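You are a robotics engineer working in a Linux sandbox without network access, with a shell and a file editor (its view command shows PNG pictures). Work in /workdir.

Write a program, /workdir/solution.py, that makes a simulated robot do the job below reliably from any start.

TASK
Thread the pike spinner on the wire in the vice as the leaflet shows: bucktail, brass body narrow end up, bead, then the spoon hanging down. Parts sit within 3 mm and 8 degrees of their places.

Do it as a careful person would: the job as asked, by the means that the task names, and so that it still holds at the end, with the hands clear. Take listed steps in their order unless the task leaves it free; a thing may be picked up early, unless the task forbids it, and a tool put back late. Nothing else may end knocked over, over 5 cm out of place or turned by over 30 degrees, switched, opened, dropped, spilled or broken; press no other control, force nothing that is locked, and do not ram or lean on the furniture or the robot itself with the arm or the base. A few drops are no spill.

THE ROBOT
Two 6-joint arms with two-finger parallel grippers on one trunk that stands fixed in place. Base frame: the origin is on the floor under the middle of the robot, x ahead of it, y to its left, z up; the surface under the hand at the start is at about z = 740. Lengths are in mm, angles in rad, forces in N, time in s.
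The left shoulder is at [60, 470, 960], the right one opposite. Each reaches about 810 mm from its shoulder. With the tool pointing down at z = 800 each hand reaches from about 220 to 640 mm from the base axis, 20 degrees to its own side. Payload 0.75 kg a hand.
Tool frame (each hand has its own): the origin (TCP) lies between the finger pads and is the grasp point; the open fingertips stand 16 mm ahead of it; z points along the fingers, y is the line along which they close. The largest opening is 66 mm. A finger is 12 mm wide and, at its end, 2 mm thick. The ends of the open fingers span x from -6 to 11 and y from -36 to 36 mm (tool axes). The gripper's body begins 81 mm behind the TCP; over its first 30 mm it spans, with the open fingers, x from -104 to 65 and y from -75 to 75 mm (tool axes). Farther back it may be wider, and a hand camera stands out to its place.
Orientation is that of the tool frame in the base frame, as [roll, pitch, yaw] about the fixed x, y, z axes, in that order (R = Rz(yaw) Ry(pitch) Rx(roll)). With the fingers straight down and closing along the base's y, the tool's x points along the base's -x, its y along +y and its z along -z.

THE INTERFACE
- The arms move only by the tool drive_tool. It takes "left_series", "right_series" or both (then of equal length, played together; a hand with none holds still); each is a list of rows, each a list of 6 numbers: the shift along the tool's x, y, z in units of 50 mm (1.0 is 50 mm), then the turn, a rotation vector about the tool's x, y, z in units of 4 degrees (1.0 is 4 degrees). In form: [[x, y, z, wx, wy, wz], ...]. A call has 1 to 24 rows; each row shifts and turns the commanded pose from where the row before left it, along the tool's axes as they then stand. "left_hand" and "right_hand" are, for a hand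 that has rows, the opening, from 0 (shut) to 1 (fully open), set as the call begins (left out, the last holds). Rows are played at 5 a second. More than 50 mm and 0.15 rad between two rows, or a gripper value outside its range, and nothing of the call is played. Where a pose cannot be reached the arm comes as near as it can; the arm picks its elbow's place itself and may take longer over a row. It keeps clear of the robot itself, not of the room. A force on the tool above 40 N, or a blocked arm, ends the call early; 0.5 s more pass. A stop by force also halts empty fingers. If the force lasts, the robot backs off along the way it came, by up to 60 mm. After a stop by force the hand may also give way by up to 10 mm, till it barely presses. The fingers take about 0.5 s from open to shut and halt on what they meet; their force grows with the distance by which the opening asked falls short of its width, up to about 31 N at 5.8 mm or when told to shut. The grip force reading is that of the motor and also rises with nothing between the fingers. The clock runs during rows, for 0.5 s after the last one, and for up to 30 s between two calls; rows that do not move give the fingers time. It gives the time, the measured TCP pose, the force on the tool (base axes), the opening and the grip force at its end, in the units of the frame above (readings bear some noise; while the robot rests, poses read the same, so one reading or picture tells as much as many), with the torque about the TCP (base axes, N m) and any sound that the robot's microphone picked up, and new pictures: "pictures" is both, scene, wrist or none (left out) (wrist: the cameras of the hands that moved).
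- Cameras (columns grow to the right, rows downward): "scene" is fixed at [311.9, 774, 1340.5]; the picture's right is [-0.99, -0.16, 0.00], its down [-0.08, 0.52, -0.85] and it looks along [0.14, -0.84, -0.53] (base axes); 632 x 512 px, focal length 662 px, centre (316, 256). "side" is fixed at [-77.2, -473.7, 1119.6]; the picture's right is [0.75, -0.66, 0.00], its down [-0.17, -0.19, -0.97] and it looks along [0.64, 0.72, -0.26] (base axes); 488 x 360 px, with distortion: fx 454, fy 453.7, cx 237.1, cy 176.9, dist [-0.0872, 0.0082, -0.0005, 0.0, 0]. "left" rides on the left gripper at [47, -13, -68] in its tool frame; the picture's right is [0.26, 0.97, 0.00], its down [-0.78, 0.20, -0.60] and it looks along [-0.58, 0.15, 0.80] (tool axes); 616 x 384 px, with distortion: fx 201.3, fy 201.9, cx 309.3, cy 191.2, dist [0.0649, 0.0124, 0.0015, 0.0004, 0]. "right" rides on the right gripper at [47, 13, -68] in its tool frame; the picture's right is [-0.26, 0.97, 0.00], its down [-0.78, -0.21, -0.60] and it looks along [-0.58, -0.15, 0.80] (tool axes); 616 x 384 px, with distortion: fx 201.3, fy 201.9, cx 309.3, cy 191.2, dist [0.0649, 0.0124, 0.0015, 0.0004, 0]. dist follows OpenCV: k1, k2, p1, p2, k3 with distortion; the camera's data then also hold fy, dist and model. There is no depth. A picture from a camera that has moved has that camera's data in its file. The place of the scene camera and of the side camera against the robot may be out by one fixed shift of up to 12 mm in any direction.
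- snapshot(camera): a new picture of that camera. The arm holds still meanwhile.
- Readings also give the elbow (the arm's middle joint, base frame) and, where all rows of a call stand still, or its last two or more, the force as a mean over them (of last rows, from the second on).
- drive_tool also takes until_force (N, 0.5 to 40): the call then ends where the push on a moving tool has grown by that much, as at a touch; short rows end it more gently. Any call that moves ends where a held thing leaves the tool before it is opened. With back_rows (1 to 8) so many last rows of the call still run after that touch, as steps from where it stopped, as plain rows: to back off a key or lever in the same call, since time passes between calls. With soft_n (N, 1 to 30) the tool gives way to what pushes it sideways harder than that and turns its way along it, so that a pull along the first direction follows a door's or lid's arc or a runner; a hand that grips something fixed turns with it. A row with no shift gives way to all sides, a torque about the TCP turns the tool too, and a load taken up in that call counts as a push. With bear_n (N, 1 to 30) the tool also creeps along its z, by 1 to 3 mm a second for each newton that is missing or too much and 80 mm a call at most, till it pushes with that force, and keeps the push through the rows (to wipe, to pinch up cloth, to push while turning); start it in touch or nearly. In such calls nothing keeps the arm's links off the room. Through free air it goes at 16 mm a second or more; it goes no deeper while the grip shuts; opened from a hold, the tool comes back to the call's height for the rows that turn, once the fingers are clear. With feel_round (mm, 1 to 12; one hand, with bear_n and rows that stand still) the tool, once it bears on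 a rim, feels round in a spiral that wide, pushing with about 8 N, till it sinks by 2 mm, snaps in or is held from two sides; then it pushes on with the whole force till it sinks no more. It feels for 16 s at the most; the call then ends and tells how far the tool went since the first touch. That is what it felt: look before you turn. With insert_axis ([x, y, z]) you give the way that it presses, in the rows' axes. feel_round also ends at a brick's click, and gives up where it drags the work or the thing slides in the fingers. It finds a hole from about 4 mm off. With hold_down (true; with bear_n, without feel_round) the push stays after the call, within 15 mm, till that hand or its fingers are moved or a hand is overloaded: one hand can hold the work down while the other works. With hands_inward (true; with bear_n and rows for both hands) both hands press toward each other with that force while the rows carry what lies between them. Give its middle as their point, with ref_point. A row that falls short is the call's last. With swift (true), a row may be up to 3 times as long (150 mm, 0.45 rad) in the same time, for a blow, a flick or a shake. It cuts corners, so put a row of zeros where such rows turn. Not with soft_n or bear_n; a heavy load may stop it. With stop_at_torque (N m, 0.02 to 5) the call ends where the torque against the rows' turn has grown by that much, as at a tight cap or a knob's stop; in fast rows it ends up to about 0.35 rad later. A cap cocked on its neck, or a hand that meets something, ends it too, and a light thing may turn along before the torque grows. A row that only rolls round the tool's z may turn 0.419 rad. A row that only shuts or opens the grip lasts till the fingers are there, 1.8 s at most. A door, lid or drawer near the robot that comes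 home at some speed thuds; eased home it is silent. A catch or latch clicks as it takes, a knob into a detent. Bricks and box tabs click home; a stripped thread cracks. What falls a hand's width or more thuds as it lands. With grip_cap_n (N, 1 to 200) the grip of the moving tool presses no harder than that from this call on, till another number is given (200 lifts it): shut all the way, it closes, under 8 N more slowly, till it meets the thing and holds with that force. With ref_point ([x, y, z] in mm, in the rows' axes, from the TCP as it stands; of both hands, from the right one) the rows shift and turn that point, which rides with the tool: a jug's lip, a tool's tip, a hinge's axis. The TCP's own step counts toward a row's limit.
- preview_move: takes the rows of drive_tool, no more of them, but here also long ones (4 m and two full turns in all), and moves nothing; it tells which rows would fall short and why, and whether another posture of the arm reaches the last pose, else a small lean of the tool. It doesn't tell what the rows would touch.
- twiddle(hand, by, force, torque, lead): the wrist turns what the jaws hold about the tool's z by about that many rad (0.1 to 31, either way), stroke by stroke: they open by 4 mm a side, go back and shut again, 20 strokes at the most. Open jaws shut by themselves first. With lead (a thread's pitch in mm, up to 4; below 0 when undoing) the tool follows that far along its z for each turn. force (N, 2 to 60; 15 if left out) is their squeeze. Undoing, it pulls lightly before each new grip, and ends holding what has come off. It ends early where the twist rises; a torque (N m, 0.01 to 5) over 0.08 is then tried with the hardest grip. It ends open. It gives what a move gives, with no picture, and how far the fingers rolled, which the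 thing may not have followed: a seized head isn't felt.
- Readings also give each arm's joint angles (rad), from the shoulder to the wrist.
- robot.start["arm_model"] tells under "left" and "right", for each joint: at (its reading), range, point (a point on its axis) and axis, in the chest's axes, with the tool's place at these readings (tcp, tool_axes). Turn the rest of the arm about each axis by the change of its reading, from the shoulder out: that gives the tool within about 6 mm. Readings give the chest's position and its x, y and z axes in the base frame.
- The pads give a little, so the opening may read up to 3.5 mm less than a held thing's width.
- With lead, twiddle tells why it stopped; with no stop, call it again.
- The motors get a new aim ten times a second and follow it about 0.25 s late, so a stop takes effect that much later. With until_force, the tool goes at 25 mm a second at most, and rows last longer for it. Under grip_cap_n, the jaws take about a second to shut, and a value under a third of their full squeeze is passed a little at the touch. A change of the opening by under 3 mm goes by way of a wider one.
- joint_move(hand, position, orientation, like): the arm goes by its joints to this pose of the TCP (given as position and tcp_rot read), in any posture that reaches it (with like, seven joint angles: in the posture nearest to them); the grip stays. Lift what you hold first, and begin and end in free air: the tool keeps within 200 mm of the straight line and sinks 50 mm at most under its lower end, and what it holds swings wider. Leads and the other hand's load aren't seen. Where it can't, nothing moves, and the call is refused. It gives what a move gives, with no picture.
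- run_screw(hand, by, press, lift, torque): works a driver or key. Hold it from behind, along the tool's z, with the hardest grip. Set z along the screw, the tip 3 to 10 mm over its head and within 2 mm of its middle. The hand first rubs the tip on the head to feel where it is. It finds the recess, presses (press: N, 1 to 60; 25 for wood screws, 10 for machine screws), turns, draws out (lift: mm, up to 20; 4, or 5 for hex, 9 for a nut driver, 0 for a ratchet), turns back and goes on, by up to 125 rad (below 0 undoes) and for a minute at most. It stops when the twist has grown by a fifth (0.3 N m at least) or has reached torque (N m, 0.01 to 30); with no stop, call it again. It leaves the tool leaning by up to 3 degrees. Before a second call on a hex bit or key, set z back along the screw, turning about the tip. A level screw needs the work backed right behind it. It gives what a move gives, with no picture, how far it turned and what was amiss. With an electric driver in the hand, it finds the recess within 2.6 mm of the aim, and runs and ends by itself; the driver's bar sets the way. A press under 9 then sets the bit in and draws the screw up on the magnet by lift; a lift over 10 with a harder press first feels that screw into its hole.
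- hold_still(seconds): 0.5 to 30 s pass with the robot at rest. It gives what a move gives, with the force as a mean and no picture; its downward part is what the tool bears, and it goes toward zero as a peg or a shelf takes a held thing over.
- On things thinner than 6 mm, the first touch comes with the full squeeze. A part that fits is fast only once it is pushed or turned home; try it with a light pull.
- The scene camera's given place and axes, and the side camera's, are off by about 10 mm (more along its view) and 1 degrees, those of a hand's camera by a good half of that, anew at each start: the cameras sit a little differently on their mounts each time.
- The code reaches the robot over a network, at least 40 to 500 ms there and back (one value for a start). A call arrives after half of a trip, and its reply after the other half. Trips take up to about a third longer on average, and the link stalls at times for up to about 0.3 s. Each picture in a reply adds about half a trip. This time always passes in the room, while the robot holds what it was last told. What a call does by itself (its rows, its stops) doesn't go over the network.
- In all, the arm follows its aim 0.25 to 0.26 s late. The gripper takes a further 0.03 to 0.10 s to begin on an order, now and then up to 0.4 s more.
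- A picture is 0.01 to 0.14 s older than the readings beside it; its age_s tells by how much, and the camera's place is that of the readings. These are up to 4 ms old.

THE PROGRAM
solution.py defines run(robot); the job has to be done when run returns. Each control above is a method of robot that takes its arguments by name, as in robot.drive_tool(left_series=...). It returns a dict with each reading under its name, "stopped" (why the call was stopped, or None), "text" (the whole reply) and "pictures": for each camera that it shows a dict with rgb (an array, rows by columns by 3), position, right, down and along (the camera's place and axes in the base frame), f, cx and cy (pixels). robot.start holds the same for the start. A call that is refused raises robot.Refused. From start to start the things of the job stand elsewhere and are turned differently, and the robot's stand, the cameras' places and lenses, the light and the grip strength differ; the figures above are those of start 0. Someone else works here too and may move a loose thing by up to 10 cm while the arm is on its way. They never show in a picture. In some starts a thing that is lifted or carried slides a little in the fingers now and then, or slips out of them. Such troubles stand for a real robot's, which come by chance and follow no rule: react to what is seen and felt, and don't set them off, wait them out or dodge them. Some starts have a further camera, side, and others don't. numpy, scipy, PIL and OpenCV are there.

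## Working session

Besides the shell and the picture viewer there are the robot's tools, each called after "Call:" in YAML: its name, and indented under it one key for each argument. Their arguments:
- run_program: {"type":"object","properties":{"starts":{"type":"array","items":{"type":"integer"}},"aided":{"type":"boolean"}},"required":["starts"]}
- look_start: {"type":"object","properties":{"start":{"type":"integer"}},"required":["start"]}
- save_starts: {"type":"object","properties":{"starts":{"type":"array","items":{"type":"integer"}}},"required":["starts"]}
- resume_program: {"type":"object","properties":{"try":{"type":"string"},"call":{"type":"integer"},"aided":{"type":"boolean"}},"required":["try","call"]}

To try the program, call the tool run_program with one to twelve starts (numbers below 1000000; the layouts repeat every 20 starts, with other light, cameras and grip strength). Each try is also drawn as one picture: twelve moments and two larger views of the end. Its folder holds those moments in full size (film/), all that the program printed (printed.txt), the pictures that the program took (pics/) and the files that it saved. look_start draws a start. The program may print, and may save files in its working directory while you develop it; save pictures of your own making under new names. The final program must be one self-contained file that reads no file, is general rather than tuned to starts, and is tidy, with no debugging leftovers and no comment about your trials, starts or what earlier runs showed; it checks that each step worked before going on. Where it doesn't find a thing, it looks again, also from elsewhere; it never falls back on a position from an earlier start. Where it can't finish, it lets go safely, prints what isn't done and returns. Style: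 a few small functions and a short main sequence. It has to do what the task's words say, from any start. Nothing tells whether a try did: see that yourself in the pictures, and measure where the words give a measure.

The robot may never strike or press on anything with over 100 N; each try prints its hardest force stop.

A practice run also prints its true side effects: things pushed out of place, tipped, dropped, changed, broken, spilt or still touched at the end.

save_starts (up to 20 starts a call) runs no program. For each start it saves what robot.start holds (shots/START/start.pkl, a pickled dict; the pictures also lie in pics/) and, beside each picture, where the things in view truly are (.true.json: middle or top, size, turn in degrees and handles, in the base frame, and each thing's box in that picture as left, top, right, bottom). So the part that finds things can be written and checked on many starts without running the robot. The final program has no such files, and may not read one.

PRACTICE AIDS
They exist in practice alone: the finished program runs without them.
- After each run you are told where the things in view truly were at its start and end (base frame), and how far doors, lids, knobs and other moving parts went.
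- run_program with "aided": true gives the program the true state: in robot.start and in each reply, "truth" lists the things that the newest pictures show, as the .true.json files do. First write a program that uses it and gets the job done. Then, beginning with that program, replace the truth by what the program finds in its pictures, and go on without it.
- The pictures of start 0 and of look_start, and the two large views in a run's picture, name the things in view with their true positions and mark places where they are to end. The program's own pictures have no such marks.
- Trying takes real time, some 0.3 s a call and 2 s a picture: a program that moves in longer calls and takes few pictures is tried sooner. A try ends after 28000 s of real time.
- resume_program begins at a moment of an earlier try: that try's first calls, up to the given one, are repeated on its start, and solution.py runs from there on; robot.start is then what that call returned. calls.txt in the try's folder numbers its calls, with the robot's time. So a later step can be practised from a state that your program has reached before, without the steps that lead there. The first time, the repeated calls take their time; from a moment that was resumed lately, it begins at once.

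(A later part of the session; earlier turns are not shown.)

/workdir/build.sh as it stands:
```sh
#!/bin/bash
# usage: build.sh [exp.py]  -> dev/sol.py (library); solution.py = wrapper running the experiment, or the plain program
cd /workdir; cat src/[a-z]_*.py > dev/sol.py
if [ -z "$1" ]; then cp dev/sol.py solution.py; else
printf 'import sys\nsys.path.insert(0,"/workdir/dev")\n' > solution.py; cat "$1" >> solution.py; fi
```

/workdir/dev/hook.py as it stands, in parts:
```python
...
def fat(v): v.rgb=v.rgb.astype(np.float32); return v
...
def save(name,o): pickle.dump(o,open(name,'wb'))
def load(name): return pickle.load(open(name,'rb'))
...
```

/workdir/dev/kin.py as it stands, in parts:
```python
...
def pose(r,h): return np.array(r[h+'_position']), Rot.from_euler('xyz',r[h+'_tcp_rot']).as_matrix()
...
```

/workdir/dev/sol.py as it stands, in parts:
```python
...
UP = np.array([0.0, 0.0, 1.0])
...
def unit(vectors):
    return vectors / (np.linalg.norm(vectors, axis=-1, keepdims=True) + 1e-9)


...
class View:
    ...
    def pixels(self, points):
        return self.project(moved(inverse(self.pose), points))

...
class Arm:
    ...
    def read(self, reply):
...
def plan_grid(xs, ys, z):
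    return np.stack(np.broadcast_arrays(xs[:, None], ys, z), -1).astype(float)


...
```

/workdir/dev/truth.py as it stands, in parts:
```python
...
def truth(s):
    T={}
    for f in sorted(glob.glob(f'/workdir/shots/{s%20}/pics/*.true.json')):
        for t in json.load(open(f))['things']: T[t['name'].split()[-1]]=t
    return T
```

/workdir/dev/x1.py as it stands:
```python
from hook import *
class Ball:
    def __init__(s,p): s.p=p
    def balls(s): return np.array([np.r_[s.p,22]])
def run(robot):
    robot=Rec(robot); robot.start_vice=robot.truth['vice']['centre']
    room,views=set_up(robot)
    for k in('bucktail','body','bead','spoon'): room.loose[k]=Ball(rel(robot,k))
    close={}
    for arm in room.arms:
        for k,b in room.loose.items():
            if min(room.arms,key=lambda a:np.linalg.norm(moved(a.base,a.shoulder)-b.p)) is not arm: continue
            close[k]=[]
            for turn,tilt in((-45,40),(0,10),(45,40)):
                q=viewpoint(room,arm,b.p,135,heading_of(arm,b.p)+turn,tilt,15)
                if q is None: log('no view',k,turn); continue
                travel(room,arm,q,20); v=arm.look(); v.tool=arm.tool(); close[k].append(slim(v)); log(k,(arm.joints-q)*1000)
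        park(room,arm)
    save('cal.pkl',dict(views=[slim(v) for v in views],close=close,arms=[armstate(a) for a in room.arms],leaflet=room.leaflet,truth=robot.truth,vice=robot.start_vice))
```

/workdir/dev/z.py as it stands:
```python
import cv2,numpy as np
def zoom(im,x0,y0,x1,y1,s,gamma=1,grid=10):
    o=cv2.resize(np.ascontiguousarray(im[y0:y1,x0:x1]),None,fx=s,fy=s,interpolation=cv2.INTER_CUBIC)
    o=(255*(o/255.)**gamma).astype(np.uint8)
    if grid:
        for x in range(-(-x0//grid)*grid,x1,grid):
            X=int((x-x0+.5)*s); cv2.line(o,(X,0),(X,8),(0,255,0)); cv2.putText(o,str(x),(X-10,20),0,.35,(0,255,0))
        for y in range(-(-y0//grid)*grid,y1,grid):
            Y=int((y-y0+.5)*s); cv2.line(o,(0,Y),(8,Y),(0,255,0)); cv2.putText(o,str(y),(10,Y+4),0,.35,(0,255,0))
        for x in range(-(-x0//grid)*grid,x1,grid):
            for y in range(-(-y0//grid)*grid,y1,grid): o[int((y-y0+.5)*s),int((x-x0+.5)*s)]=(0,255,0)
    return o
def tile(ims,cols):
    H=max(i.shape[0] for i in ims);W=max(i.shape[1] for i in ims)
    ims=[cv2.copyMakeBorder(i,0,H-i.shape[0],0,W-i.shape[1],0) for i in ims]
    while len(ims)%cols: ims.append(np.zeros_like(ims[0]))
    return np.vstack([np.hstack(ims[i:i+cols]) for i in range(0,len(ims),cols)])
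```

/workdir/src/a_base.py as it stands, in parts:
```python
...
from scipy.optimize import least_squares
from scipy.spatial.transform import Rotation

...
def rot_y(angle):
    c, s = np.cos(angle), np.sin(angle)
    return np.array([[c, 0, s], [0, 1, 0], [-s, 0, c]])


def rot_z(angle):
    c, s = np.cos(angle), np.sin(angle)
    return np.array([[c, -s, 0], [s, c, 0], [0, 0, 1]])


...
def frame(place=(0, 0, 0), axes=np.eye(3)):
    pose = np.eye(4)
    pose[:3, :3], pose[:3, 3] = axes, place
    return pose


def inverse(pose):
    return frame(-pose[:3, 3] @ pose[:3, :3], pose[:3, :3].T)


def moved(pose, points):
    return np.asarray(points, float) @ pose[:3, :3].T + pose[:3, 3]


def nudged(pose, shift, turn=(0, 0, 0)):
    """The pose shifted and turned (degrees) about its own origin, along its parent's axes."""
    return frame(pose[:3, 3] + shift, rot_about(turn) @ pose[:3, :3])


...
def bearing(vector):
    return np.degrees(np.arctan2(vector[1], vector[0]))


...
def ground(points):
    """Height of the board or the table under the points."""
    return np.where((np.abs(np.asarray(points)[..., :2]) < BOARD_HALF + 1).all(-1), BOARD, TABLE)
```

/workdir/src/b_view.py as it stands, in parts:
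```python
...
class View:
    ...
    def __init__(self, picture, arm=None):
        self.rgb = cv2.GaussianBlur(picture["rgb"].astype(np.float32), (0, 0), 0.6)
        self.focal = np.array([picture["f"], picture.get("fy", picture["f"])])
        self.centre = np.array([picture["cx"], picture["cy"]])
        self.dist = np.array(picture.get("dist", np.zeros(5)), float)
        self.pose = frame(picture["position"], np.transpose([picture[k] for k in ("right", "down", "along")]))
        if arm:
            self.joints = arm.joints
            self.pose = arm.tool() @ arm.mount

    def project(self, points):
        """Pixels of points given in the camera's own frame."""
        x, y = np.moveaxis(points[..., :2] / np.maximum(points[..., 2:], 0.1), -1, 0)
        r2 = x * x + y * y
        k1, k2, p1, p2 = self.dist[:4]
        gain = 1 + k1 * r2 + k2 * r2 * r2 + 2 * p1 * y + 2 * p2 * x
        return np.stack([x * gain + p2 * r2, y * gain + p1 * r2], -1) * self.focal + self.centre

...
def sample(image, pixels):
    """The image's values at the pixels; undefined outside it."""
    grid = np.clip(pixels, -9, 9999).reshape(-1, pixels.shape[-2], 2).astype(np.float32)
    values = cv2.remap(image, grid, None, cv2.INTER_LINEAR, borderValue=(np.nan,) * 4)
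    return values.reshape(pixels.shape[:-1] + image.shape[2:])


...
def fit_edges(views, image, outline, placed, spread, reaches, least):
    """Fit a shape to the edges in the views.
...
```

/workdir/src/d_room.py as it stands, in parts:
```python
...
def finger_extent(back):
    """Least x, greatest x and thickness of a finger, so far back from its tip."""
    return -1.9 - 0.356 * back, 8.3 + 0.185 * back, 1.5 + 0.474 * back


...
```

Call:
run_program:
  starts: [0,1,2,3,4,5,6,7,8,9]
  aided: true

```text
start 0: the program ran to its end; ended at 103 s after 77 calls; force stops 0; side effects: none; picture: runs/010_start0/film.png
truly, at the start (base frame, mm): yellow bucktail middle [379.0, 71.0, 760.0], turned -82.0 degrees; brass spinner body middle [423.0, -58.0, 764.0], turned 108.0 degrees; red bead middle [569.0, 209.0, 757.0], turned 145.0 degrees; spinner spoon middle [436.0, -15.0, 758.0], turned 155.0 degrees; spinner vice middle [520.0, 50.0, 846.0], turned -90.0 degrees; spinner board middle [520.0, 50.0, 779.0], turned -90.0 degrees
truly, at the end (base frame, mm): yellow bucktail middle [379.0, 71.0, 760.0], turned -82.0 degrees; brass spinner body middle [423.0, -58.0, 764.0], turned 108.0 degrees; red bead middle [569.0, 209.0, 757.0], turned 145.0 degrees; spinner spoon middle [436.0, -15.0, 758.0], turned 155.0 degrees

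start 1: the program ran to its end; ended at 113 s after 81 calls; force stops 0; side effects: none; picture: runs/010_start1/film.png
truly, at the start (base frame, mm): yellow bucktail middle [556.0, 71.0, 770.0], turned 35.0 degrees; brass spinner body middle [512.0, 268.0, 764.0], turned 98.0 degrees; red bead middle [495.0, -107.0, 747.0], turned -162.0 degrees; spinner spoon middle [464.0, -45.0, 758.0], turned -137.0 degrees; spinner vice middle [520.0, 150.0, 846.0], turned -90.0 degrees; spinner board middle [520.0, 150.0, 779.0], turned -90.0 degrees; pike spinner leaflet middle [780.0, 161.0, 873.0], turned -81.0 degrees
truly, at the end (base frame, mm): yellow bucktail middle [556.0, 71.0, 770.0], turned 35.0 degrees; brass spinner body middle [512.0, 268.0, 764.0], turned 98.0 degrees; red bead middle [495.0, -107.0, 747.0], turned -162.0 degrees; spinner spoon middle [464.0, -45.0, 758.0], turned -137.0 degrees; spinner vice middle [520.0, 150.0, 846.0], turned -90.0 degrees

start 2: the program ran to its end; ended at 114 s after 77 calls; force stops 0; side effects: none; picture: runs/010_start2/film.png
truly, at the start (base frame, mm): yellow bucktail middle [564.0, 146.0, 770.0], turned 33.0 degrees; brass spinner body middle [552.0, -152.0, 764.0], turned -128.0 degrees; red bead middle [461.0, 198.0, 757.0], turned -77.0 degrees; spinner spoon middle [438.0, -109.0, 758.0], turned 32.0 degrees; spinner vice middle [520.0, 50.0, 846.0], turned -90.0 degrees; spinner board middle [520.0, 50.0, 779.0], turned -90.0 degrees
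truly, at the end (base frame, mm): yellow bucktail middle [604.0, 108.0, 770.0], turned 38.0 degrees; brass spinner body middle [552.0, -152.0, 764.0], turned -128.0 degrees; red bead middle [461.0, 198.0, 757.0], turned -76.0 degrees; spinner spoon middle [438.0, -109.0, 758.0], turned 32.0 degrees

start 3: the program ran to its end; ended at 107 s after 82 calls; force stops 0; side effects: none; picture: runs/010_start3/film.png
truly, at the start (base frame, mm): yellow bucktail middle [429.0, -101.0, 770.0], turned 26.0 degrees; brass spinner body middle [430.0, -150.0, 764.0], turned -8.0 degrees; red bead middle [611.0, 155.0, 757.0], turned -137.0 degrees; spinner spoon middle [378.0, -58.0, 744.0], turned 147.0 degrees; spinner vice middle [520.0, -50.0, 846.0], turned -90.0 degrees; spinner board middle [520.0, -50.0, 779.0], turned -90.0 degrees
truly, at the end (base frame, mm): yellow bucktail middle [429.0, -101.0, 770.0], turned 26.0 degrees; brass spinner body middle [430.0, -150.0, 764.0], turned -8.0 degrees; red bead middle [611.0, 155.0, 757.0], turned -137.0 degrees; spinner spoon middle [378.0, -58.0, 744.0], turned 147.0 degrees

start 4: the program ran to its end; ended at 127 s after 81 calls; force stops 0; side effects: none; picture: runs/010_start4/film.png
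truly, at the start (base frame, mm): yellow bucktail middle [532.0, 301.0, 760.0], turned 135.0 degrees; brass spinner body middle [621.0, 72.0, 764.0], turned 40.0 degrees; red bead middle [457.0, -153.0, 757.0], turned 59.0 degrees; spinner spoon middle [447.0, 88.0, 758.0], turned -71.0 degrees; spinner vice middle [520.0, 50.0, 846.0], turned -90.0 degrees; spinner board middle [520.0, 50.0, 779.0], turned -90.0 degrees; pike spinner leaflet middle [765.0, 32.0, 873.0], turned -95.0 degrees
truly, at the end (base frame, mm): yellow bucktail middle [532.0, 301.0, 760.0], turned 135.0 degrees; brass spinner body middle [621.0, 72.0, 764.0], turned 40.0 degrees; red bead middle [457.0, -153.0, 757.0], turned 59.0 degrees; spinner spoon middle [447.0, 88.0, 758.0], turned -71.0 degrees

start 5: the program ran to its end; ended at 121 s after 79 calls; force stops 0; side effects: none; picture: runs/010_start5/film.png
truly, at the start (base frame, mm): yellow bucktail middle [522.0, 154.0, 770.0], turned -144.0 degrees; brass spinner body middle [533.0, -285.0, 747.0], turned 23.0 degrees; red bead middle [543.0, -201.0, 757.0], turned -83.0 degrees; spinner spoon middle [367.0, -37.0, 744.0], turned 27.0 degrees; spinner vice middle [520.0, -50.0, 846.0], turned -90.0 degrees; spinner board middle [520.0, -50.0, 779.0], turned -90.0 degrees; pike spinner leaflet middle [771.0, -68.0, 873.0], turned -95.0 degrees
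truly, at the end (base frame, mm): yellow bucktail middle [522.0, 154.0, 770.0], turned -144.0 degrees; brass spinner body middle [533.0, -285.0, 747.0], turned 23.0 degrees; red bead middle [543.0, -201.0, 757.0], turned -83.0 degrees; spinner spoon middle [367.0, -37.0, 744.0], turned 27.0 degrees

start 6: the program ran to its end; ended at 112 s after 75 calls; force stops 0; side effects: none; picture: runs/010_start6/film.png
truly, at the start (base frame, mm): yellow bucktail middle [422.0, 239.0, 770.0], turned -6.0 degrees; brass spinner body middle [420.0, 331.0, 764.0], turned 60.0 degrees; red bead middle [383.0, -41.0, 747.0], turned 105.0 degrees; spinner spoon middle [590.0, 213.0, 758.0], turned 137.0 degrees; spinner vice middle [520.0, 150.0, 846.0], turned -90.0 degrees; spinner board middle [520.0, 150.0, 779.0], turned -90.0 degrees
truly, at the end (base frame, mm): yellow bucktail middle [422.0, 239.0, 770.0], turned -6.0 degrees; brass spinner body middle [420.0, 331.0, 764.0], turned 60.0 degrees; red bead middle [352.0, 25.0, 747.0], turned 105.0 degrees; spinner spoon middle [590.0, 213.0, 758.0], turned 137.0 degrees; spinner vice middle [520.0, 150.0, 846.0], turned -90.0 degrees

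start 7: the program ran to its end; ended at 119 s after 76 calls; force stops 0; side effects: none; picture: runs/010_start7/film.png
truly, at the start (base frame, mm): yellow bucktail middle [496.0, 305.0, 770.0], turned -56.0 degrees; brass spinner body middle [536.0, -30.0, 764.0], turned 12.0 degrees; red bead middle [437.0, 274.0, 757.0], turned 16.0 degrees; spinner spoon middle [453.0, -113.0, 744.0], turned -148.0 degrees; spinner vice middle [520.0, 150.0, 846.0], turned -90.0 degrees; spinner board middle [520.0, 150.0, 779.0], turned -90.0 degrees
truly, at the end (base frame, mm): yellow bucktail middle [496.0, 305.0, 770.0], turned -56.0 degrees; brass spinner body middle [536.0, -30.0, 764.0], turned 12.0 degrees; red bead middle [437.0, 274.0, 757.0], turned 16.0 degrees; spinner spoon middle [453.0, -113.0, 744.0], turned -148.0 degrees; spinner vice middle [520.0, 150.0, 846.0], turned -90.0 degrees

start 8: the program ran to its end; ended at 121 s after 77 calls; force stops 0; side effects: none; picture: runs/010_start8/film.png
truly, at the start (base frame, mm): yellow bucktail middle [430.0, 169.0, 760.0], turned 176.0 degrees; brass spinner body middle [558.0, 202.0, 764.0], turned 40.0 degrees; red bead middle [432.0, -74.0, 747.0], turned -84.0 degrees; spinner spoon middle [630.0, 275.0, 758.0], turned 73.0 degrees; spinner vice middle [570.0, 100.0, 846.0], turned -90.0 degrees; spinner board middle [570.0, 100.0, 779.0], turned -90.0 degrees
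truly, at the end (base frame, mm): yellow bucktail middle [430.0, 169.0, 760.0], turned 176.0 degrees; brass spinner body middle [558.0, 202.0, 764.0], turned 40.0 degrees; red bead middle [432.0, -74.0, 747.0], turned -84.0 degrees; spinner spoon middle [630.0, 275.0, 758.0], turned 73.0 degrees

start 9: the program ran to its end; ended at 140 s after 84 calls; force stops 0; side effects: none; picture: runs/010_start9/film.png
truly, at the start (base frame, mm): yellow bucktail middle [414.0, -24.0, 770.0], turned -162.0 degrees; brass spinner body middle [498.0, -107.0, 764.0], turned -136.0 degrees; red bead middle [401.0, -69.0, 747.0], turned 80.0 degrees; spinner spoon middle [471.0, 191.0, 758.0], turned -125.0 degrees; spinner vice middle [520.0, 50.0, 846.0], turned -90.0 degrees; spinner board middle [520.0, 50.0, 779.0], turned -90.0 degrees
truly, at the end (base frame, mm): yellow bucktail middle [414.0, -24.0, 770.0], turned -162.0 degrees; brass spinner body middle [544.0, -136.0, 764.0], turned -136.0 degrees; red bead middle [401.0, -69.0, 747.0], turned 80.0 degrees; spinner spoon middle [471.0, 191.0, 758.0], turned -125.0 degrees
```

Call:
run_program:
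  starts: [10,11,12,13,14,15,16,17,18,19]
  aided: true

```text
start 10: the program ran to its end; ended at 125 s after 82 calls; force stops 0; side effects: none; picture: runs/011_start10/film.png
truly, at the start (base frame, mm): yellow bucktail middle [423.0, -34.0, 770.0], turned 1.0 degrees; brass spinner body middle [668.0, 159.0, 747.0], turned -99.0 degrees; red bead middle [547.0, 281.0, 747.0], turned 64.0 degrees; spinner spoon middle [437.0, 9.0, 758.0], turned 152.0 degrees; spinner vice middle [520.0, 50.0, 846.0], turned -90.0 degrees; spinner board middle [520.0, 50.0, 779.0], turned -90.0 degrees
truly, at the end (base frame, mm): yellow bucktail middle [423.0, -34.0, 770.0], turned 1.0 degrees; brass spinner body middle [668.0, 159.0, 747.0], turned -99.0 degrees; red bead middle [547.0, 281.0, 747.0], turned 64.0 degrees; spinner spoon middle [437.0, 9.0, 758.0], turned 152.0 degrees

start 11: the program ran to its end; ended at 101 s after 79 calls; force stops 0; side effects: none; picture: runs/011_start11/film.png
truly, at the start (base frame, mm): yellow bucktail middle [375.0, 52.0, 760.0], turned -35.0 degrees; brass spinner body middle [425.0, 222.0, 764.0], turned 113.0 degrees; red bead middle [428.0, 76.0, 757.0], turned -122.0 degrees; spinner spoon middle [376.0, -35.0, 744.0], turned 110.0 degrees; spinner vice middle [520.0, 150.0, 846.0], turned -90.0 degrees; spinner board middle [520.0, 150.0, 779.0], turned -90.0 degrees; pike spinner leaflet middle [774.0, 159.0, 873.0], turned -92.0 degrees
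truly, at the end (base frame, mm): yellow bucktail middle [375.0, 52.0, 760.0], turned -35.0 degrees; brass spinner body middle [425.0, 222.0, 764.0], turned 113.0 degrees; red bead middle [428.0, 76.0, 757.0], turned -122.0 degrees; spinner spoon middle [376.0, -35.0, 744.0], turned 110.0 degrees; spinner vice middle [520.0, 150.0, 846.0], turned -90.0 degrees

start 12: the program ran to its end; ended at 116 s after 81 calls; force stops 0; side effects: none; picture: runs/011_start12/film.png
truly, at the start (base frame, mm): yellow bucktail middle [377.0, -17.0, 760.0], turned -71.0 degrees; brass spinner body middle [486.0, 105.0, 764.0], turned 155.0 degrees; red bead middle [425.0, -91.0, 757.0], turned -97.0 degrees; spinner spoon middle [455.0, 57.0, 758.0], turned 132.0 degrees; spinner vice middle [520.0, -50.0, 846.0], turned -90.0 degrees; spinner board middle [520.0, -50.0, 779.0], turned -90.0 degrees
truly, at the end (base frame, mm): yellow bucktail middle [377.0, -17.0, 760.0], turned -71.0 degrees; brass spinner body middle [529.0, 49.0, 764.0], turned 159.0 degrees; red bead middle [425.0, -91.0, 757.0], turned -97.0 degrees; spinner spoon middle [455.0, 57.0, 758.0], turned 132.0 degrees

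start 13: the program ran to its end; ended at 116 s after 78 calls; force stops 0; side effects: none; picture: runs/011_start13/film.png
truly, at the start (base frame, mm): yellow bucktail middle [514.0, -72.0, 770.0], turned 14.0 degrees; brass spinner body middle [541.0, 218.0, 754.0], turned -138.0 degrees; red bead middle [452.0, 23.0, 747.0], turned -11.0 degrees; spinner spoon middle [488.0, -251.0, 744.0], turned 59.0 degrees; spinner vice middle [570.0, 0.0, 846.0], turned -90.0 degrees; spinner board middle [570.0, 0.0, 779.0], turned -90.0 degrees
truly, at the end (base frame, mm): yellow bucktail middle [514.0, -72.0, 770.0], turned 14.0 degrees; brass spinner body middle [541.0, 218.0, 754.0], turned -138.0 degrees; red bead middle [452.0, 23.0, 747.0], turned -11.0 degrees; spinner spoon middle [488.0, -251.0, 744.0], turned 59.0 degrees

start 14: the program ran to its end; ended at 109 s after 80 calls; force stops 0; side effects: none; picture: runs/011_start14/film.png
truly, at the start (base frame, mm): yellow bucktail middle [501.0, 201.0, 770.0], turned -64.0 degrees; brass spinner body middle [375.0, 78.0, 754.0], turned -81.0 degrees; red bead middle [610.0, 60.0, 757.0], turned 5.0 degrees; spinner spoon middle [416.0, 28.0, 750.0], turned -178.0 degrees; spinner vice middle [520.0, 50.0, 846.0], turned -90.0 degrees; spinner board middle [520.0, 50.0, 779.0], turned -90.0 degrees
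truly, at the end (base frame, mm): yellow bucktail middle [501.0, 201.0, 770.0], turned -64.0 degrees; brass spinner body middle [373.0, 136.0, 754.0], turned -81.0 degrees; red bead middle [610.0, 60.0, 757.0], turned 5.0 degrees; spinner spoon middle [416.0, 28.0, 750.0], turned -178.0 degrees

start 15: the program ran to its end; ended at 117 s after 77 calls; force stops 0; side effects: none; picture: runs/011_start15/film.png
truly, at the start (base frame, mm): yellow bucktail middle [477.0, 146.0, 771.0], turned -89.0 degrees; brass spinner body middle [443.0, 246.0, 764.0], turned 17.0 degrees; red bead middle [416.0, 29.0, 757.0], turned 115.0 degrees; spinner spoon middle [549.0, 133.0, 758.0], turned -157.0 degrees; spinner vice middle [520.0, 50.0, 846.0], turned -90.0 degrees; spinner board middle [520.0, 50.0, 779.0], turned -90.0 degrees
truly, at the end (base frame, mm): yellow bucktail middle [477.0, 146.0, 771.0], turned -89.0 degrees; brass spinner body middle [443.0, 246.0, 764.0], turned 17.0 degrees; red bead middle [416.0, 29.0, 757.0], turned 115.0 degrees; spinner spoon middle [549.0, 133.0, 758.0], turned -157.0 degrees

start 16: the program ran to its end; ended at 103 s after 73 calls; force stops 0; side effects: none; picture: runs/011_start16/film.png
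truly, at the start (base frame, mm): yellow bucktail middle [505.0, 261.0, 750.0], turned -174.0 degrees; brass spinner body middle [575.0, 116.0, 764.0], turned -12.0 degrees; red bead middle [589.0, -218.0, 747.0], turned -11.0 degrees; spinner spoon middle [457.0, -145.0, 751.0], turned -172.0 degrees; spinner vice middle [570.0, 0.0, 846.0], turned -90.0 degrees; spinner board middle [570.0, 0.0, 779.0], turned -90.0 degrees
truly, at the end (base frame, mm): yellow bucktail middle [505.0, 261.0, 750.0], turned -174.0 degrees; brass spinner body middle [575.0, 116.0, 764.0], turned -12.0 degrees; red bead middle [589.0, -218.0, 747.0], turned -11.0 degrees; spinner spoon middle [457.0, -145.0, 751.0], turned -172.0 degrees

start 17: the program ran to its end; ended at 126 s after 77 calls; force stops 0; side effects: none; picture: runs/011_start17/film.png
truly, at the start (base frame, mm): yellow bucktail middle [566.0, 226.0, 770.0], turned -46.0 degrees; brass spinner body middle [560.0, 158.0, 764.0], turned 7.0 degrees; red bead middle [500.0, -21.0, 747.0], turned 70.0 degrees; spinner spoon middle [490.0, -152.0, 748.0], turned -98.0 degrees; spinner vice middle [620.0, 50.0, 846.0], turned -90.0 degrees; spinner board middle [620.0, 50.0, 779.0], turned -90.0 degrees
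truly, at the end (base frame, mm): yellow bucktail middle [566.0, 226.0, 770.0], turned -46.0 degrees; brass spinner body middle [648.0, 175.0, 764.0], turned 8.0 degrees; red bead middle [500.0, -21.0, 747.0], turned 70.0 degrees; spinner spoon middle [490.0, -152.0, 748.0], turned -98.0 degrees

start 18: the program ran to its end; ended at 110 s after 80 calls; force stops 0; side effects: none; picture: runs/011_start18/film.png
truly, at the start (base frame, mm): yellow bucktail middle [658.0, -175.0, 749.0], turned -74.0 degrees; brass spinner body middle [513.0, -254.0, 764.0], turned 141.0 degrees; red bead middle [498.0, 183.0, 748.0], turned -161.0 degrees; spinner spoon middle [544.0, -205.0, 758.0], turned -170.0 degrees; spinner vice middle [520.0, -50.0, 846.0], turned -90.0 degrees; spinner board middle [520.0, -50.0, 779.0], turned -90.0 degrees
truly, at the end (base frame, mm): yellow bucktail middle [658.0, -175.0, 749.0], turned -74.0 degrees; brass spinner body middle [573.0, -240.0, 764.0], turned 140.0 degrees; red bead middle [498.0, 183.0, 748.0], turned -161.0 degrees; spinner spoon middle [544.0, -205.0, 758.0], turned -170.0 degrees

start 19: the program ran to its end; ended at 99 s after 82 calls; force stops 0; side effects: none; picture: runs/011_start19/film.png
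truly, at the start (base frame, mm): yellow bucktail middle [414.0, 153.0, 770.0], turned 146.0 degrees; brass spinner body middle [451.0, -58.0, 764.0], turned 53.0 degrees; red bead middle [592.0, 318.0, 757.0], turned 7.0 degrees; spinner spoon middle [387.0, -25.0, 744.0], turned -48.0 degrees; spinner vice middle [520.0, 150.0, 846.0], turned -90.0 degrees; spinner board middle [520.0, 150.0, 779.0], turned -90.0 degrees
truly, at the end (base frame, mm): yellow bucktail middle [414.0, 153.0, 770.0], turned 146.0 degrees; brass spinner body middle [451.0, -58.0, 764.0], turned 53.0 degrees; red bead middle [592.0, 318.0, 757.0], turned 7.0 degrees; spinner spoon middle [387.0, -25.0, 744.0], turned -48.0 degrees; spinner vice middle [520.0, 150.0, 846.0], turned -90.0 degrees
```

```bash
cd /workdir; cat runs/010_start0/log.txt; grep -h "no view" runs/01[01]_*/log.txt; df -h . | tail -1; du -sh runs
```

```text
bucktail [-0.53 -8.72  8.24 -3.46 -0.01  1.25]
bucktail [ -6.79 -11.17  12.15   3.28  -2.64  -7.96]
bucktail [-5.34 16.26 -7.05  3.01  1.29 -6.47]
bead [ 3.29 -8.24  3.65 -6.36  5.89 -1.17]
bead [ -5.08 -12.77  12.9    4.27  -3.31 -10.49]
bead [-1.34 15.54 -5.06  2.26  0.04 -5.13]
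body [ 2.78 -9.68 10.86  1.09  3.71 -4.47]
body [ -0.85 -31.59  33.26   3.41 -21.33   9.31]
body [  3.55  18.95 -11.36  -8.18   8.32   9.18]
spoon [ -5.45 -10.2    8.53   1.77   3.27  -1.55]
spoon [  5.94 -11.58   3.74  -1.73   0.63   5.66]
spoon [ 1.25 19.57 -6.27 -5.81  7.35  8.76]
/dev/vda        252G  2.5G   79G   4% /
1.1G	runs
```

```bash
cd /workdir; cat >> dev/hook.py <<'E'
import glob,cv2
from z import tile
def data(s):
    d=load(glob.glob(f'/workdir/runs/01[01]_start{s}/cal.pkl')[0])
    for v in d['views']+sum(d['close'].values(),[]): fat(v)
    from truth import truth
    d['t0']=truth(s)
    for k in('t0','truth'):
        for t in d[k].values(): t['p']=np.array(t['centre'])-np.array(d['vice'])*[1,1,0]
    return d
class Crop:
    """virtual upright camera centred on T"""
    def __init__(s,v,T,mm=.2,size=(300,300),gamma=.8):
        s.v,s.T,s.mm,s.size=v,np.array(T,float),mm,size
        s.c=v.pose[:3,3]; s.z=unit(s.T-s.c); s.x=unit(np.cross(s.z,UP)); s.y=np.cross(s.z,s.x); s.d=np.linalg.norm(s.T-s.c)
        a,b=np.meshgrid((np.arange(size[0])-size[0]/2)*mm,(np.arange(size[1])-size[1]/2)*mm)
        g=v.pixels(s.T+a[...,None]*s.x+b[...,None]*s.y).astype(np.float32)
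        s.im=(255*np.clip(cv2.remap(np.ascontiguousarray(v.rgb[...,::-1]),g,None,cv2.INTER_CUBIC)/255,0,1)**gamma).astype(np.uint8)
    def uv(s,P):
        X=np.atleast_2d(P)-s.c; return np.c_[X@s.x,X@s.y]/(X@s.z)[:,None]*s.d/s.mm+np.array(s.size)/2
    def dots(s,P,col=(0,255,0),r=0):
        for u in s.uv(P):
            if r: cv2.circle(s.im,(int(round(u[0])),int(round(u[1]))),r,col,-1)
            else: cv2.rectangle(s.im,(int(u[0]),int(u[1])),(int(u[0])+1,int(u[1])+1),col,-1)
        return s
    def text(s,t): cv2.putText(s.im,str(t),(3,12),0,.42,(0,255,255)); return s
    def ticks(s,st=5):
        H,W=s.im.shape[:2]
        for k in np.arange(-100,101,st):
            x=int(W/2+k/s.mm); y=int(H/2+k/s.mm); L=12 if k==0 else 5
            cv2.line(s.im,(x,H),(x,H-L),(0,255,0)); cv2.line(s.im,(0,y),(L,y),(0,255,0))
        return s
def show(cs,cols,name='a'): cv2.imwrite(f'/workdir/v/{name}.png',tile([c.im if hasattr(c,'im') else c for c in cs],cols))
E
cd dev; python3 - <<'E'
from hook import *
cs=[]
for s,k,mm in[(4,'bucktail',.17),(16,'bucktail',.17),(18,'bucktail',.17),(4,'body',.13),(5,'body',.13),(10,'body',.13),(4,'bead',.09),(18,'bead',.09)]:
    d=data(s)
    for v in d['close'][k]: cs.append(Crop(v,d['t0'][k]['p'],mm,(260,280)).ticks().text((s,k)))
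show(cs,6)
E
```

```text
(no output)
```

View /workdir/v/a.png

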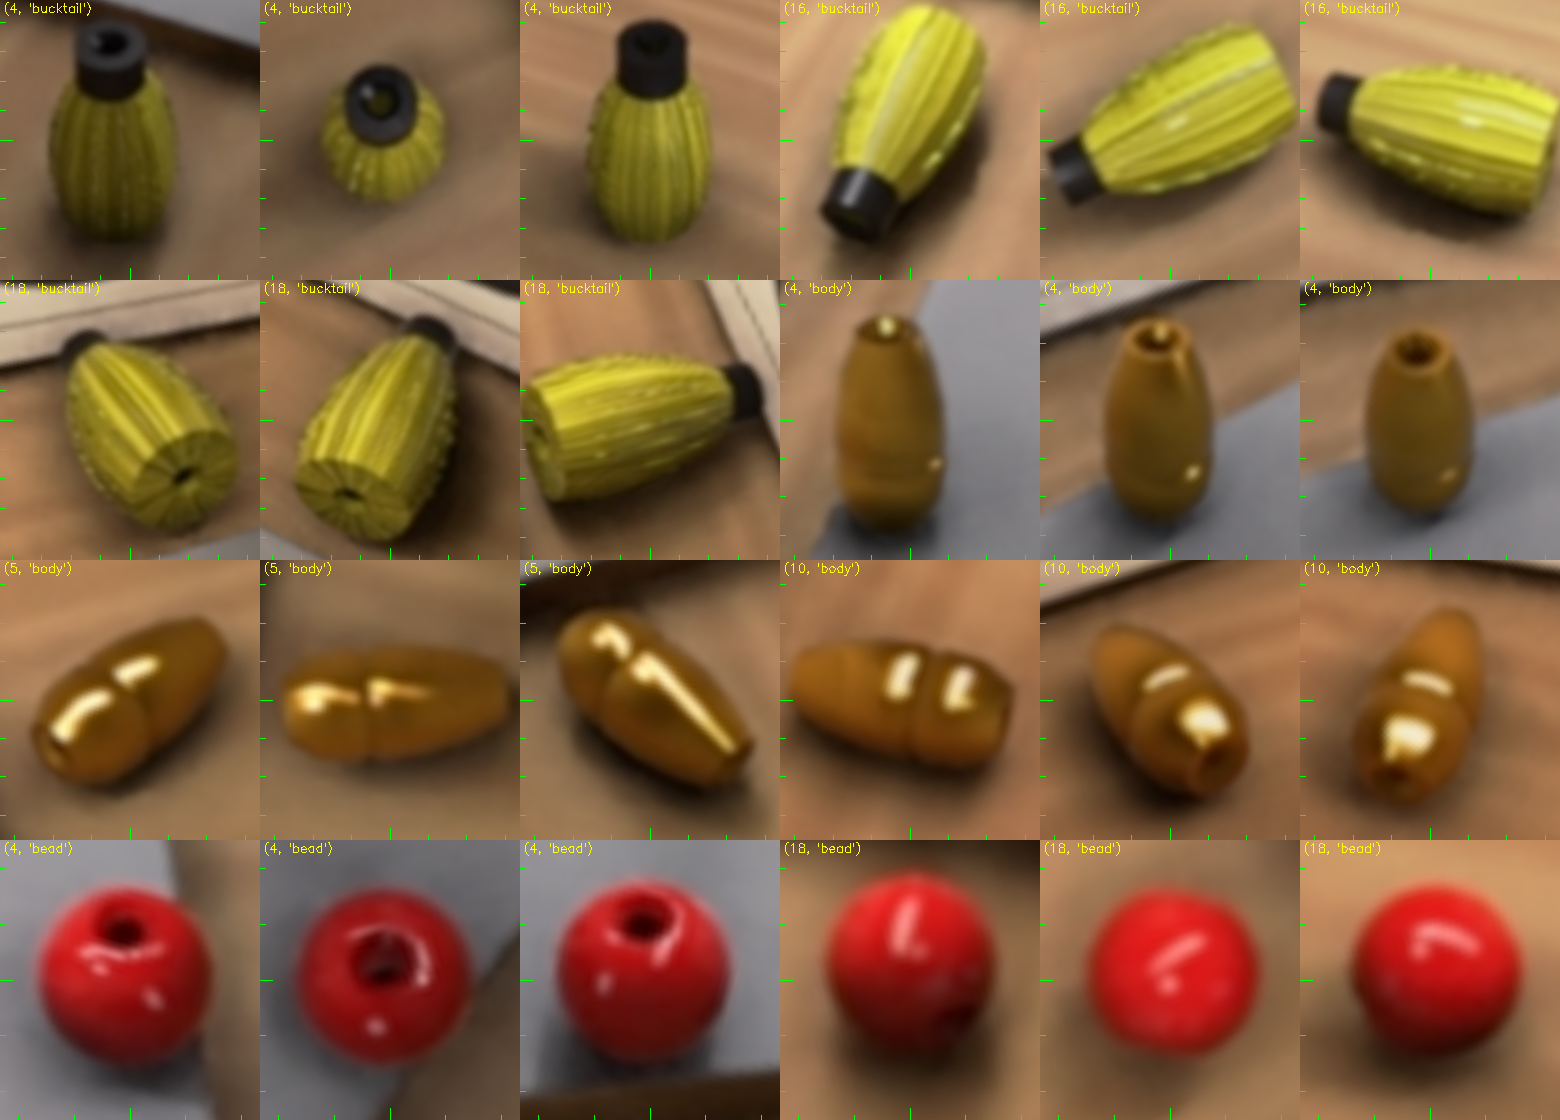

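```bash
cd /workdir/dev; python3 - <<'E'
from hook import *
cs=[]
for s in (3,5,7,13,14,16,17,10):
    d=data(s); k='spoon'
    for v in d['close'][k]: cs.append(Crop(v,d['t0'][k]['p'],.27,(260,240)).ticks().text((s,d['t0'][k]['yaw'],d['t0'][k]['tilt'])))
show(cs,6)
E
```

```text
(no output)
```

View /workdir/v/a.png

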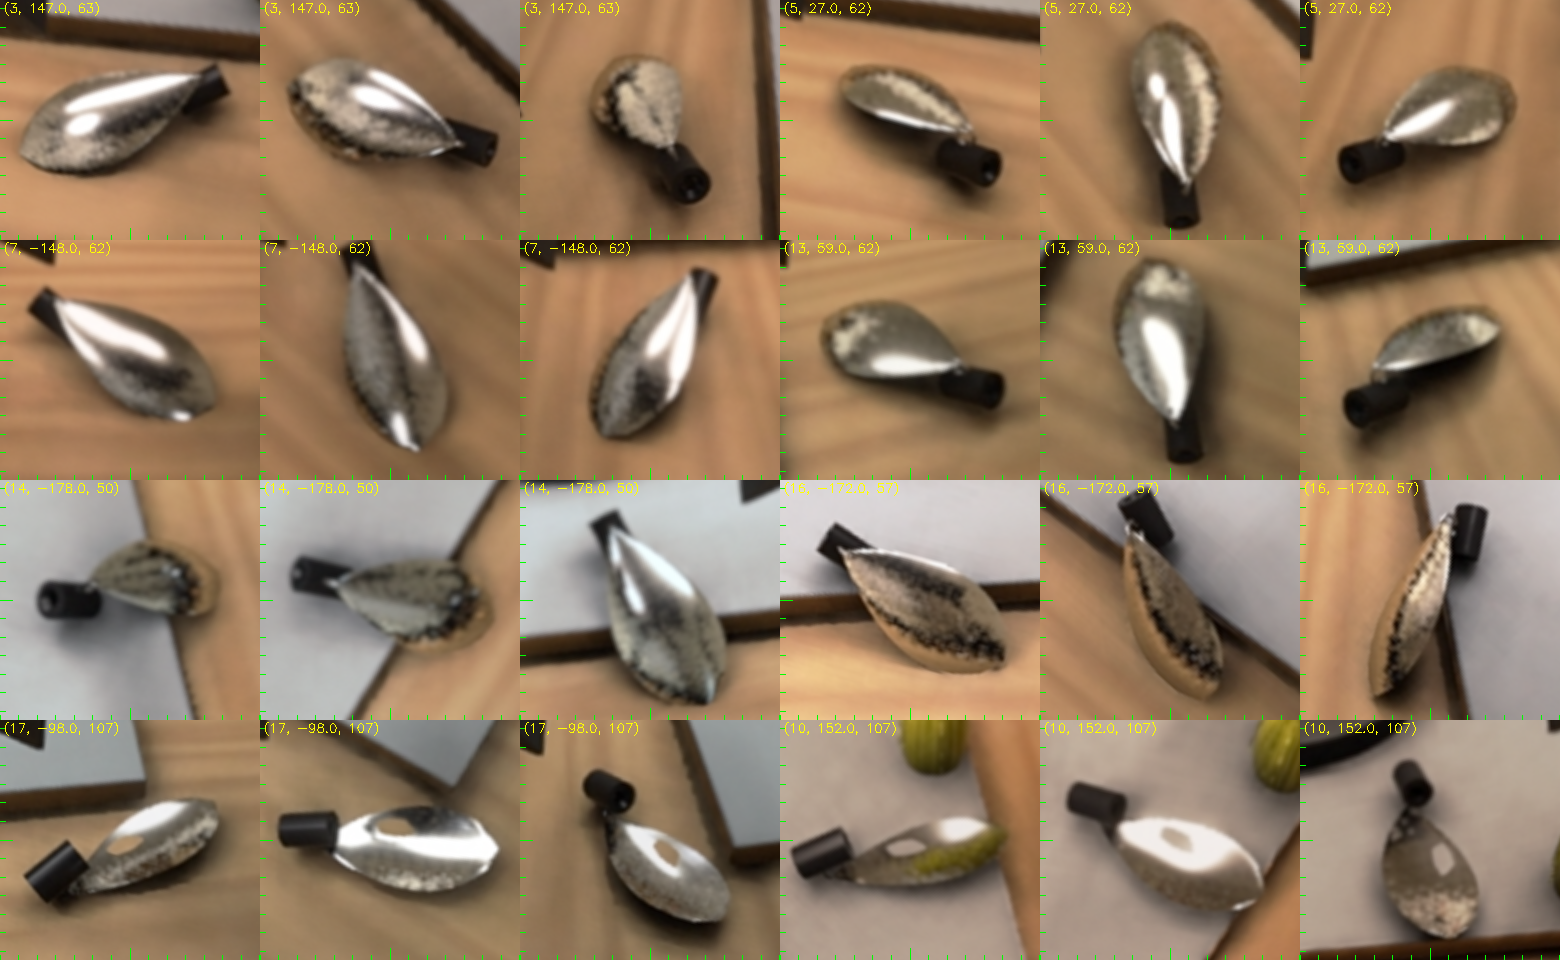

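```bash
cd /workdir; sed -i 's/^from scipy.spatial.transform/from scipy.spatial import ConvexHull\nfrom scipy.spatial.transform/' src/a_base.py
python3 - <<'E'
s=open('/workdir/src/b_view.py').read()
s=s.replace('''        if arm:
            self.joints = arm.joints
            self.pose = arm.tool() @ arm.mount
''','''        self.fingers = []
        if arm:
            self.joints, self.mount = arm.joints, arm.mount
            self.pose = arm.tool() @ arm.mount
            self.fingers = [(inverse(arm.mount), arm.width)]
''')
open('/workdir/src/b_view.py','w').write(s)
E
cat > src/f_part.py <<'E'
# ---------------------------------------------------------------- the parts' shapes

def turned(profile):
    """Points on a round piece, from pairs of height and radius."""
    angles = np.linspace(0, 2 * np.pi, 28, endpoint=False)
    return np.array([(r * np.cos(a), r * np.sin(a), z) for z, r in profile for a in angles])


def dished(stations):
    """Points on the blade, from its height, half width and the rim's and the back's distance from the bore."""
    return np.array([(back + (rim - back) * t * t, half * t, z) for z, half, rim, back in stations
                     for t in np.linspace(-1, 1, 7)])


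PROFILES = {
    "bucktail": [[(-20, 8), (-14, 9.8), (-7, 10.8), (0, 10.4), (7, 8.6), (13, 6.3)], [(13, 5.5), (20, 5.5)]],
    "body": [[(-14, 4), (-11.5, 6), (-8, 7.2), (-2, 7.4), (4, 6.7), (10, 5.2), (14, 3.8)]],
    "bead": [[(z, np.sqrt(7.75 ** 2 - z * z)) for z in 7.75 * np.sin(np.radians(np.linspace(-64, 64, 9)))]],
    "spoon": [[(-7, 5), (7, 5)]],
}
BLADE = [(-2, 1, 7, 7.5), (-8, 5, 7, 10), (-16, 9.5, 8, 13), (-25, 12.5, 10, 16), (-33, 13, 12, 17.5), (-40, 10.5, 14, 18),
         (-45, 6.5, 16, 18), (-48, 1, 17, 17.5)]
PIECES = {name: [turned(each) for each in profiles] + [dished(BLADE)] * (name == "spoon") for name, profiles in PROFILES.items()}
FACES = {name: [ConvexHull(piece).equations for piece in pieces] for name, pieces in PIECES.items()}
# How each part can rest: the tilt of its bore, its roll about the bore, the height of its origin.
RESTS = {
    "bucktail": [(0, 0, 20), (97, 0, 10), (180, 0, 20)],
    "body": [(0, 0, 14), (93, 0, 7.3), (180, 0, 14)],
    "bead": [(0, 0, 7.3)],
    "spoon": [(107, 25, 11), (107, -25, 11), (62, 180, 7.6), (52, 180, 7.6)],
}


def hidden(eye, points, faces, margin):
    """Which points a convex solid, grown by the margin, hides from the eye."""
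    start, rate = faces[:, :3] @ eye + faces[:, 3] - margin, (points - eye) @ faces[:, :3].T
    crossing = -start / np.where(np.abs(rate) < 1e-9, 1e-9, rate)
    enter, leave = np.where(rate < 0, crossing, 0).max(1), np.where(rate >= 0, crossing, 1).min(1)
    return enter < np.minimum(leave, 1)


FINGER_FACES = ConvexHull([(x, y, 16 - back) for back in (0, 90) for x in finger_extent(back)[:2]
                           for y in (0.096 * back, finger_extent(back)[2] - 0.9)]).equations


def behind_fingers(view, points, margin=0.8):
    """Which of the points, given in the camera's frame, some finger hides."""
    covered = np.zeros(len(points), bool)
    for (tool, width), side in product(view.fingers, (-1, 1)):
        local = moved(inverse(tool), np.r_[[[0, 0, 0]], points]) * [1, side, 1] - [0, width / 2, 0]
        covered |= hidden(local[0], local[1:], FINGER_FACES, margin)
    return covered


def rim(view, pose, piece, count):
    """Points evenly spread round a convex piece's silhouette, and the outward normals in the picture."""
    pixels = view.project(moved(pose, piece))
    loop = cv2.convexHull(pixels.astype(np.float32), returnPoints=False)[:, 0]
    loop = np.r_[loop, loop[:1]]
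    sides = np.diff(pixels[loop], axis=0)
    length = np.r_[0, np.cumsum(np.linalg.norm(sides, axis=1))]
    at = np.interp((np.arange(count) + 0.5) / count * length[-1], length, np.arange(len(loop)))
    k = np.minimum(at.astype(int), len(sides) - 1)
    return piece[loop[k]] + (at - k)[:, None] * (piece[loop[k + 1]] - piece[loop[k]]), unit(sides[k, ::-1] * [1, -1])


def silhouette(name, count=40):
    """The outline of a part, as far as it is in view."""
    def outline(view, pose):
        eye, kept = inverse(pose)[:3, 3], []
        for k, piece in enumerate(PIECES[name]):
            points, normals = rim(view, pose, piece, count)
            free = ~behind_fingers(view, moved(pose, points))
            for faces in FACES[name][:k] + FACES[name][k + 1:]:
                free &= ~hidden(eye, points, faces, 0.4)
            kept.append(np.c_[points, normals][free])
        return np.hsplit(np.vstack(kept), [3])
    return outline


class Part:
    """A part and where it is."""

    def __init__(self, name, pose):
        self.name, self.pose = name, pose

    def balls(self):
        """Balls (x, y, z, radius) that enclose it."""
        balls = [(0, 0, z, r + 1) for profile in PROFILES[self.name] for z, r in profile]
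        if self.name == "spoon":
            balls += [((edge + back) / 2, y * half, z, 4.5) for z, half, edge, back in BLADE for y in (-0.7, 0, 0.7)]
        balls = np.array(balls)
        return np.c_[moved(self.pose, balls[:, :3]), balls[:, 3]]


def outline_scores(name, views, pose, shifts):
    """How well the part's outline matches the views, for each shift of the pose."""
    total = 0
    for view in views:
        points, normals = silhouette(name, 24)(view, inverse(view.pose) @ pose)
        centre = pose[:3, 3]
        pixels = view.pixels(moved(pose, points)) + (view.pixels(centre + shifts) - view.pixels(centre))[:, None]
        if len(points):
            step = np.linalg.norm(sample(view.tone, pixels + 1.3 * normals) - sample(view.tone, pixels - 1.3 * normals), axis=2)
            total = total + np.nan_to_num(step / (step + 15)).sum(1) / (len(points) + 5)
    return total + np.zeros(len(shifts))


def refine(name, views, pose, spread=(3, 3, 3, 10, 10, 10), reaches=(4, 3, 2, 2)):
    """The pose near the given one that fits the part's outline to the views, and how well it does."""
    x, shares = fit_edges(views, "rgb", silhouette(name), lambda x, view: inverse(view.pose) @ nudged(pose, x[:3], x[3:]),
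                          np.array(spread, float), reaches, 3)
    return nudged(pose, x[:3], x[3:]), shares.mean()


def match(name, views, place, reach=9):
    """The part's pose near the place, whichever way it rests, and how well that fits the views."""
    steps = np.arange(-reach, reach + 0.1, 1.5)
    shifts = plan_grid(steps, steps, 0).reshape(-1, 3)
    options = []
    for (tilt, roll, height), floor in product(RESTS[name], set(ground(place + 2 * shifts))):
        for heading in np.radians(range(0, 360, 12) if tilt % 180 else [0]):
            pose = frame([*place[:2], floor + height], rot_z(heading) @ rot_y(np.radians(tilt)) @ rot_z(np.radians(roll)))
            scores = outline_scores(name, views, pose, shifts)
            options.append((scores.max(), nudged(pose, shifts[scores.argmax()])))
    tried = []
    for _, pose in sorted(options, key=lambda option: -option[0]):
        if len(tried) < 4 and all(pose[:3, 2] @ other[:3, 2] < 0.9 or pose[:3, 0] @ other[:3, 0] < 0.8 for other in tried):
            tried.append(pose)
    fits = [refine(name, views, pose) for pose in tried]
    return max(fits, key=lambda fit: fit[1] + outline_scores(name, views, fit[0], np.zeros((1, 3)))[0] / len(views))


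E
./build.sh dev/x1.py; cat >> dev/hook.py <<'E'
def closeviews(d,k):
    for v in d['close'][k]:
        v.mount=inverse(v.tool)@v.pose; v.fingers=[(inverse(v.mount),66)]
    return d['close'][k]
def draw(name,v,pose,mm=.25,size=(260,240),at=None):
    P,n=silhouette(name)(v,inverse(v.pose)@pose)
    return Crop(v,moved(pose,[6,0,-18] if name=='spoon' else [0,0,0]) if at is None else at,mm,size).dots(moved(pose,P))
def angles(T): return np.array([bearing(T[:3,2]),np.degrees(np.arccos(np.clip(T[2,2],-1,1))),np.degrees(np.arctan2(T[2,1],-T[2,0]))]).round()
E
cd dev; cat > t2.py <<'E'
from hook import *
import sys
out={}; cs=[]; rng=np.random.default_rng(0)
for s in range(20):
    d=data(s)
    for k in sys.argv[1:]:
        if np.abs(d['t0'][k]['p']-d['truth'][k]['p']).max()>2: continue
        V=closeviews(d,k); p=d['t0'][k]['p'].copy(); t=time.time()
        if k=='spoon':
            a=np.radians(d['t0'][k]['yaw']); p=p+(19*np.array([np.cos(a),np.sin(a),0])*(-1 if d['t0'][k]['tilt']<90 else -1))
            g=plan_grid(np.arange(-35,36.)+d['t0'][k]['p'][0],np.arange(-35,36.)+d['t0'][k]['p'][1],p[2]+3)
            m=sum(cv2.blur(np.nan_to_num(sample(v.light,v.pixels(g)),nan=100),(7,7)) for v in V)+999*(np.linalg.norm(g[...,:2],axis=2)<55)
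            p=g.reshape(-1,3)[m.argmin()]
        T,q=match(k,V,p+np.r_[rng.normal(0,2,2),0]); out[s,k]=T
        c=moved(T,[6.5,0,-20.5] if k=='spoon' else [0,0,0])
        print(s,k,(c-d['t0'][k]['p']).round(1),'h',round(T[2,3]-ground(T[:3,3]),1),angles(T),d['t0'][k]['yaw'],d['t0'][k]['tilt'],round(q,2),round(time.time()-t,1))
        cs.append(draw(k,V[s%3],T).text((s,k)))
show(cs[:24],6); save('poses_%s.pkl'%sys.argv[1],out)
E
python3 t2.py spoon
```

```text
0 spoon [ 0.9  0.8 -0.6] h 6.5 [  7. 110.  -5.] 155.0 107 0.55 1.2
1 spoon [-0.4  0.8  0.7] h 9.2 [ 83. 105.  23.] -137.0 107 0.69 1.2
2 spoon [ 1.   0.  -3.6] h 3.9 [-108.  108.   23.] 32.0 107 0.58 2.1
3 spoon [-0.7 -0.8 -4.7] h 6.5 [-60.  53. 179.] 147.0 63 0.45 2.0
4 spoon [ 2.7  0.5 -0.1] h 8.5 [147. 106.  12.] -71.0 107 0.68 0.9
5 spoon [ 0.  0. -4.] h 6.4 [-125.   55. -179.] 27.0 62 0.62 0.9
6 spoon [1.9 0.4 1.3] h 8.5 [ -2. 108.  23.] 137.0 107 0.63 1.3
7 spoon [ 3.9  3.4 -3.4] h 7.9 [  54.   53. -170.] -148.0 62 0.54 0.9
8 spoon [ 1.3 -0.4  0.1] h 8.2 [-66. 106.  22.] 73.0 107 0.6 0.7
9 spoon [0.6 0.6 0.3] h 9.1 [ 95. 104.  19.] -125.0 107 0.57 0.8
10 spoon [ 1.5  1.4 -0.1] h 7.7 [ 10. 107.  18.] 152.0 107 0.7 0.9
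11 spoon [ 2.7  0.7 -3.8] h 6.7 [-95.  55. 175.] 110.0 62 0.59 1.0
12 spoon [1.6 0.9 1. ] h 7.4 [-13. 111.  21.] 132.0 107 0.52 1.0
13 spoon [ 0.5  1.6 -2.5] h 7.8 [-144.   55.  179.] 59.0 62 0.44 1.1
14 spoon [ 1.9 -0.3  1.5] h 10.2 [-167.  110.  -24.] -178.0 50 0.46 1.6
15 spoon [-0.4  1.4  0.3] h 8.7 [ 59. 105.  19.] -157.0 107 0.54 1.2
16 spoon [ 3. -1. -0.] h 8.8 [ 63.  51. 176.] -172.0 57 0.65 1.9
17 spoon [-1.2 -0.3  2. ] h 9.4 [117. 109.  17.] -98.0 107 0.67 1.1
18 spoon [-0.6  1.3  1.4] h 8.9 [ 47. 108.  20.] -170.0 107 0.6 0.8
19 spoon [ 7.5 12.1  7.2] h 11.1 [-120.  107.  -18.] -48.0 63 0.39 0.8
```

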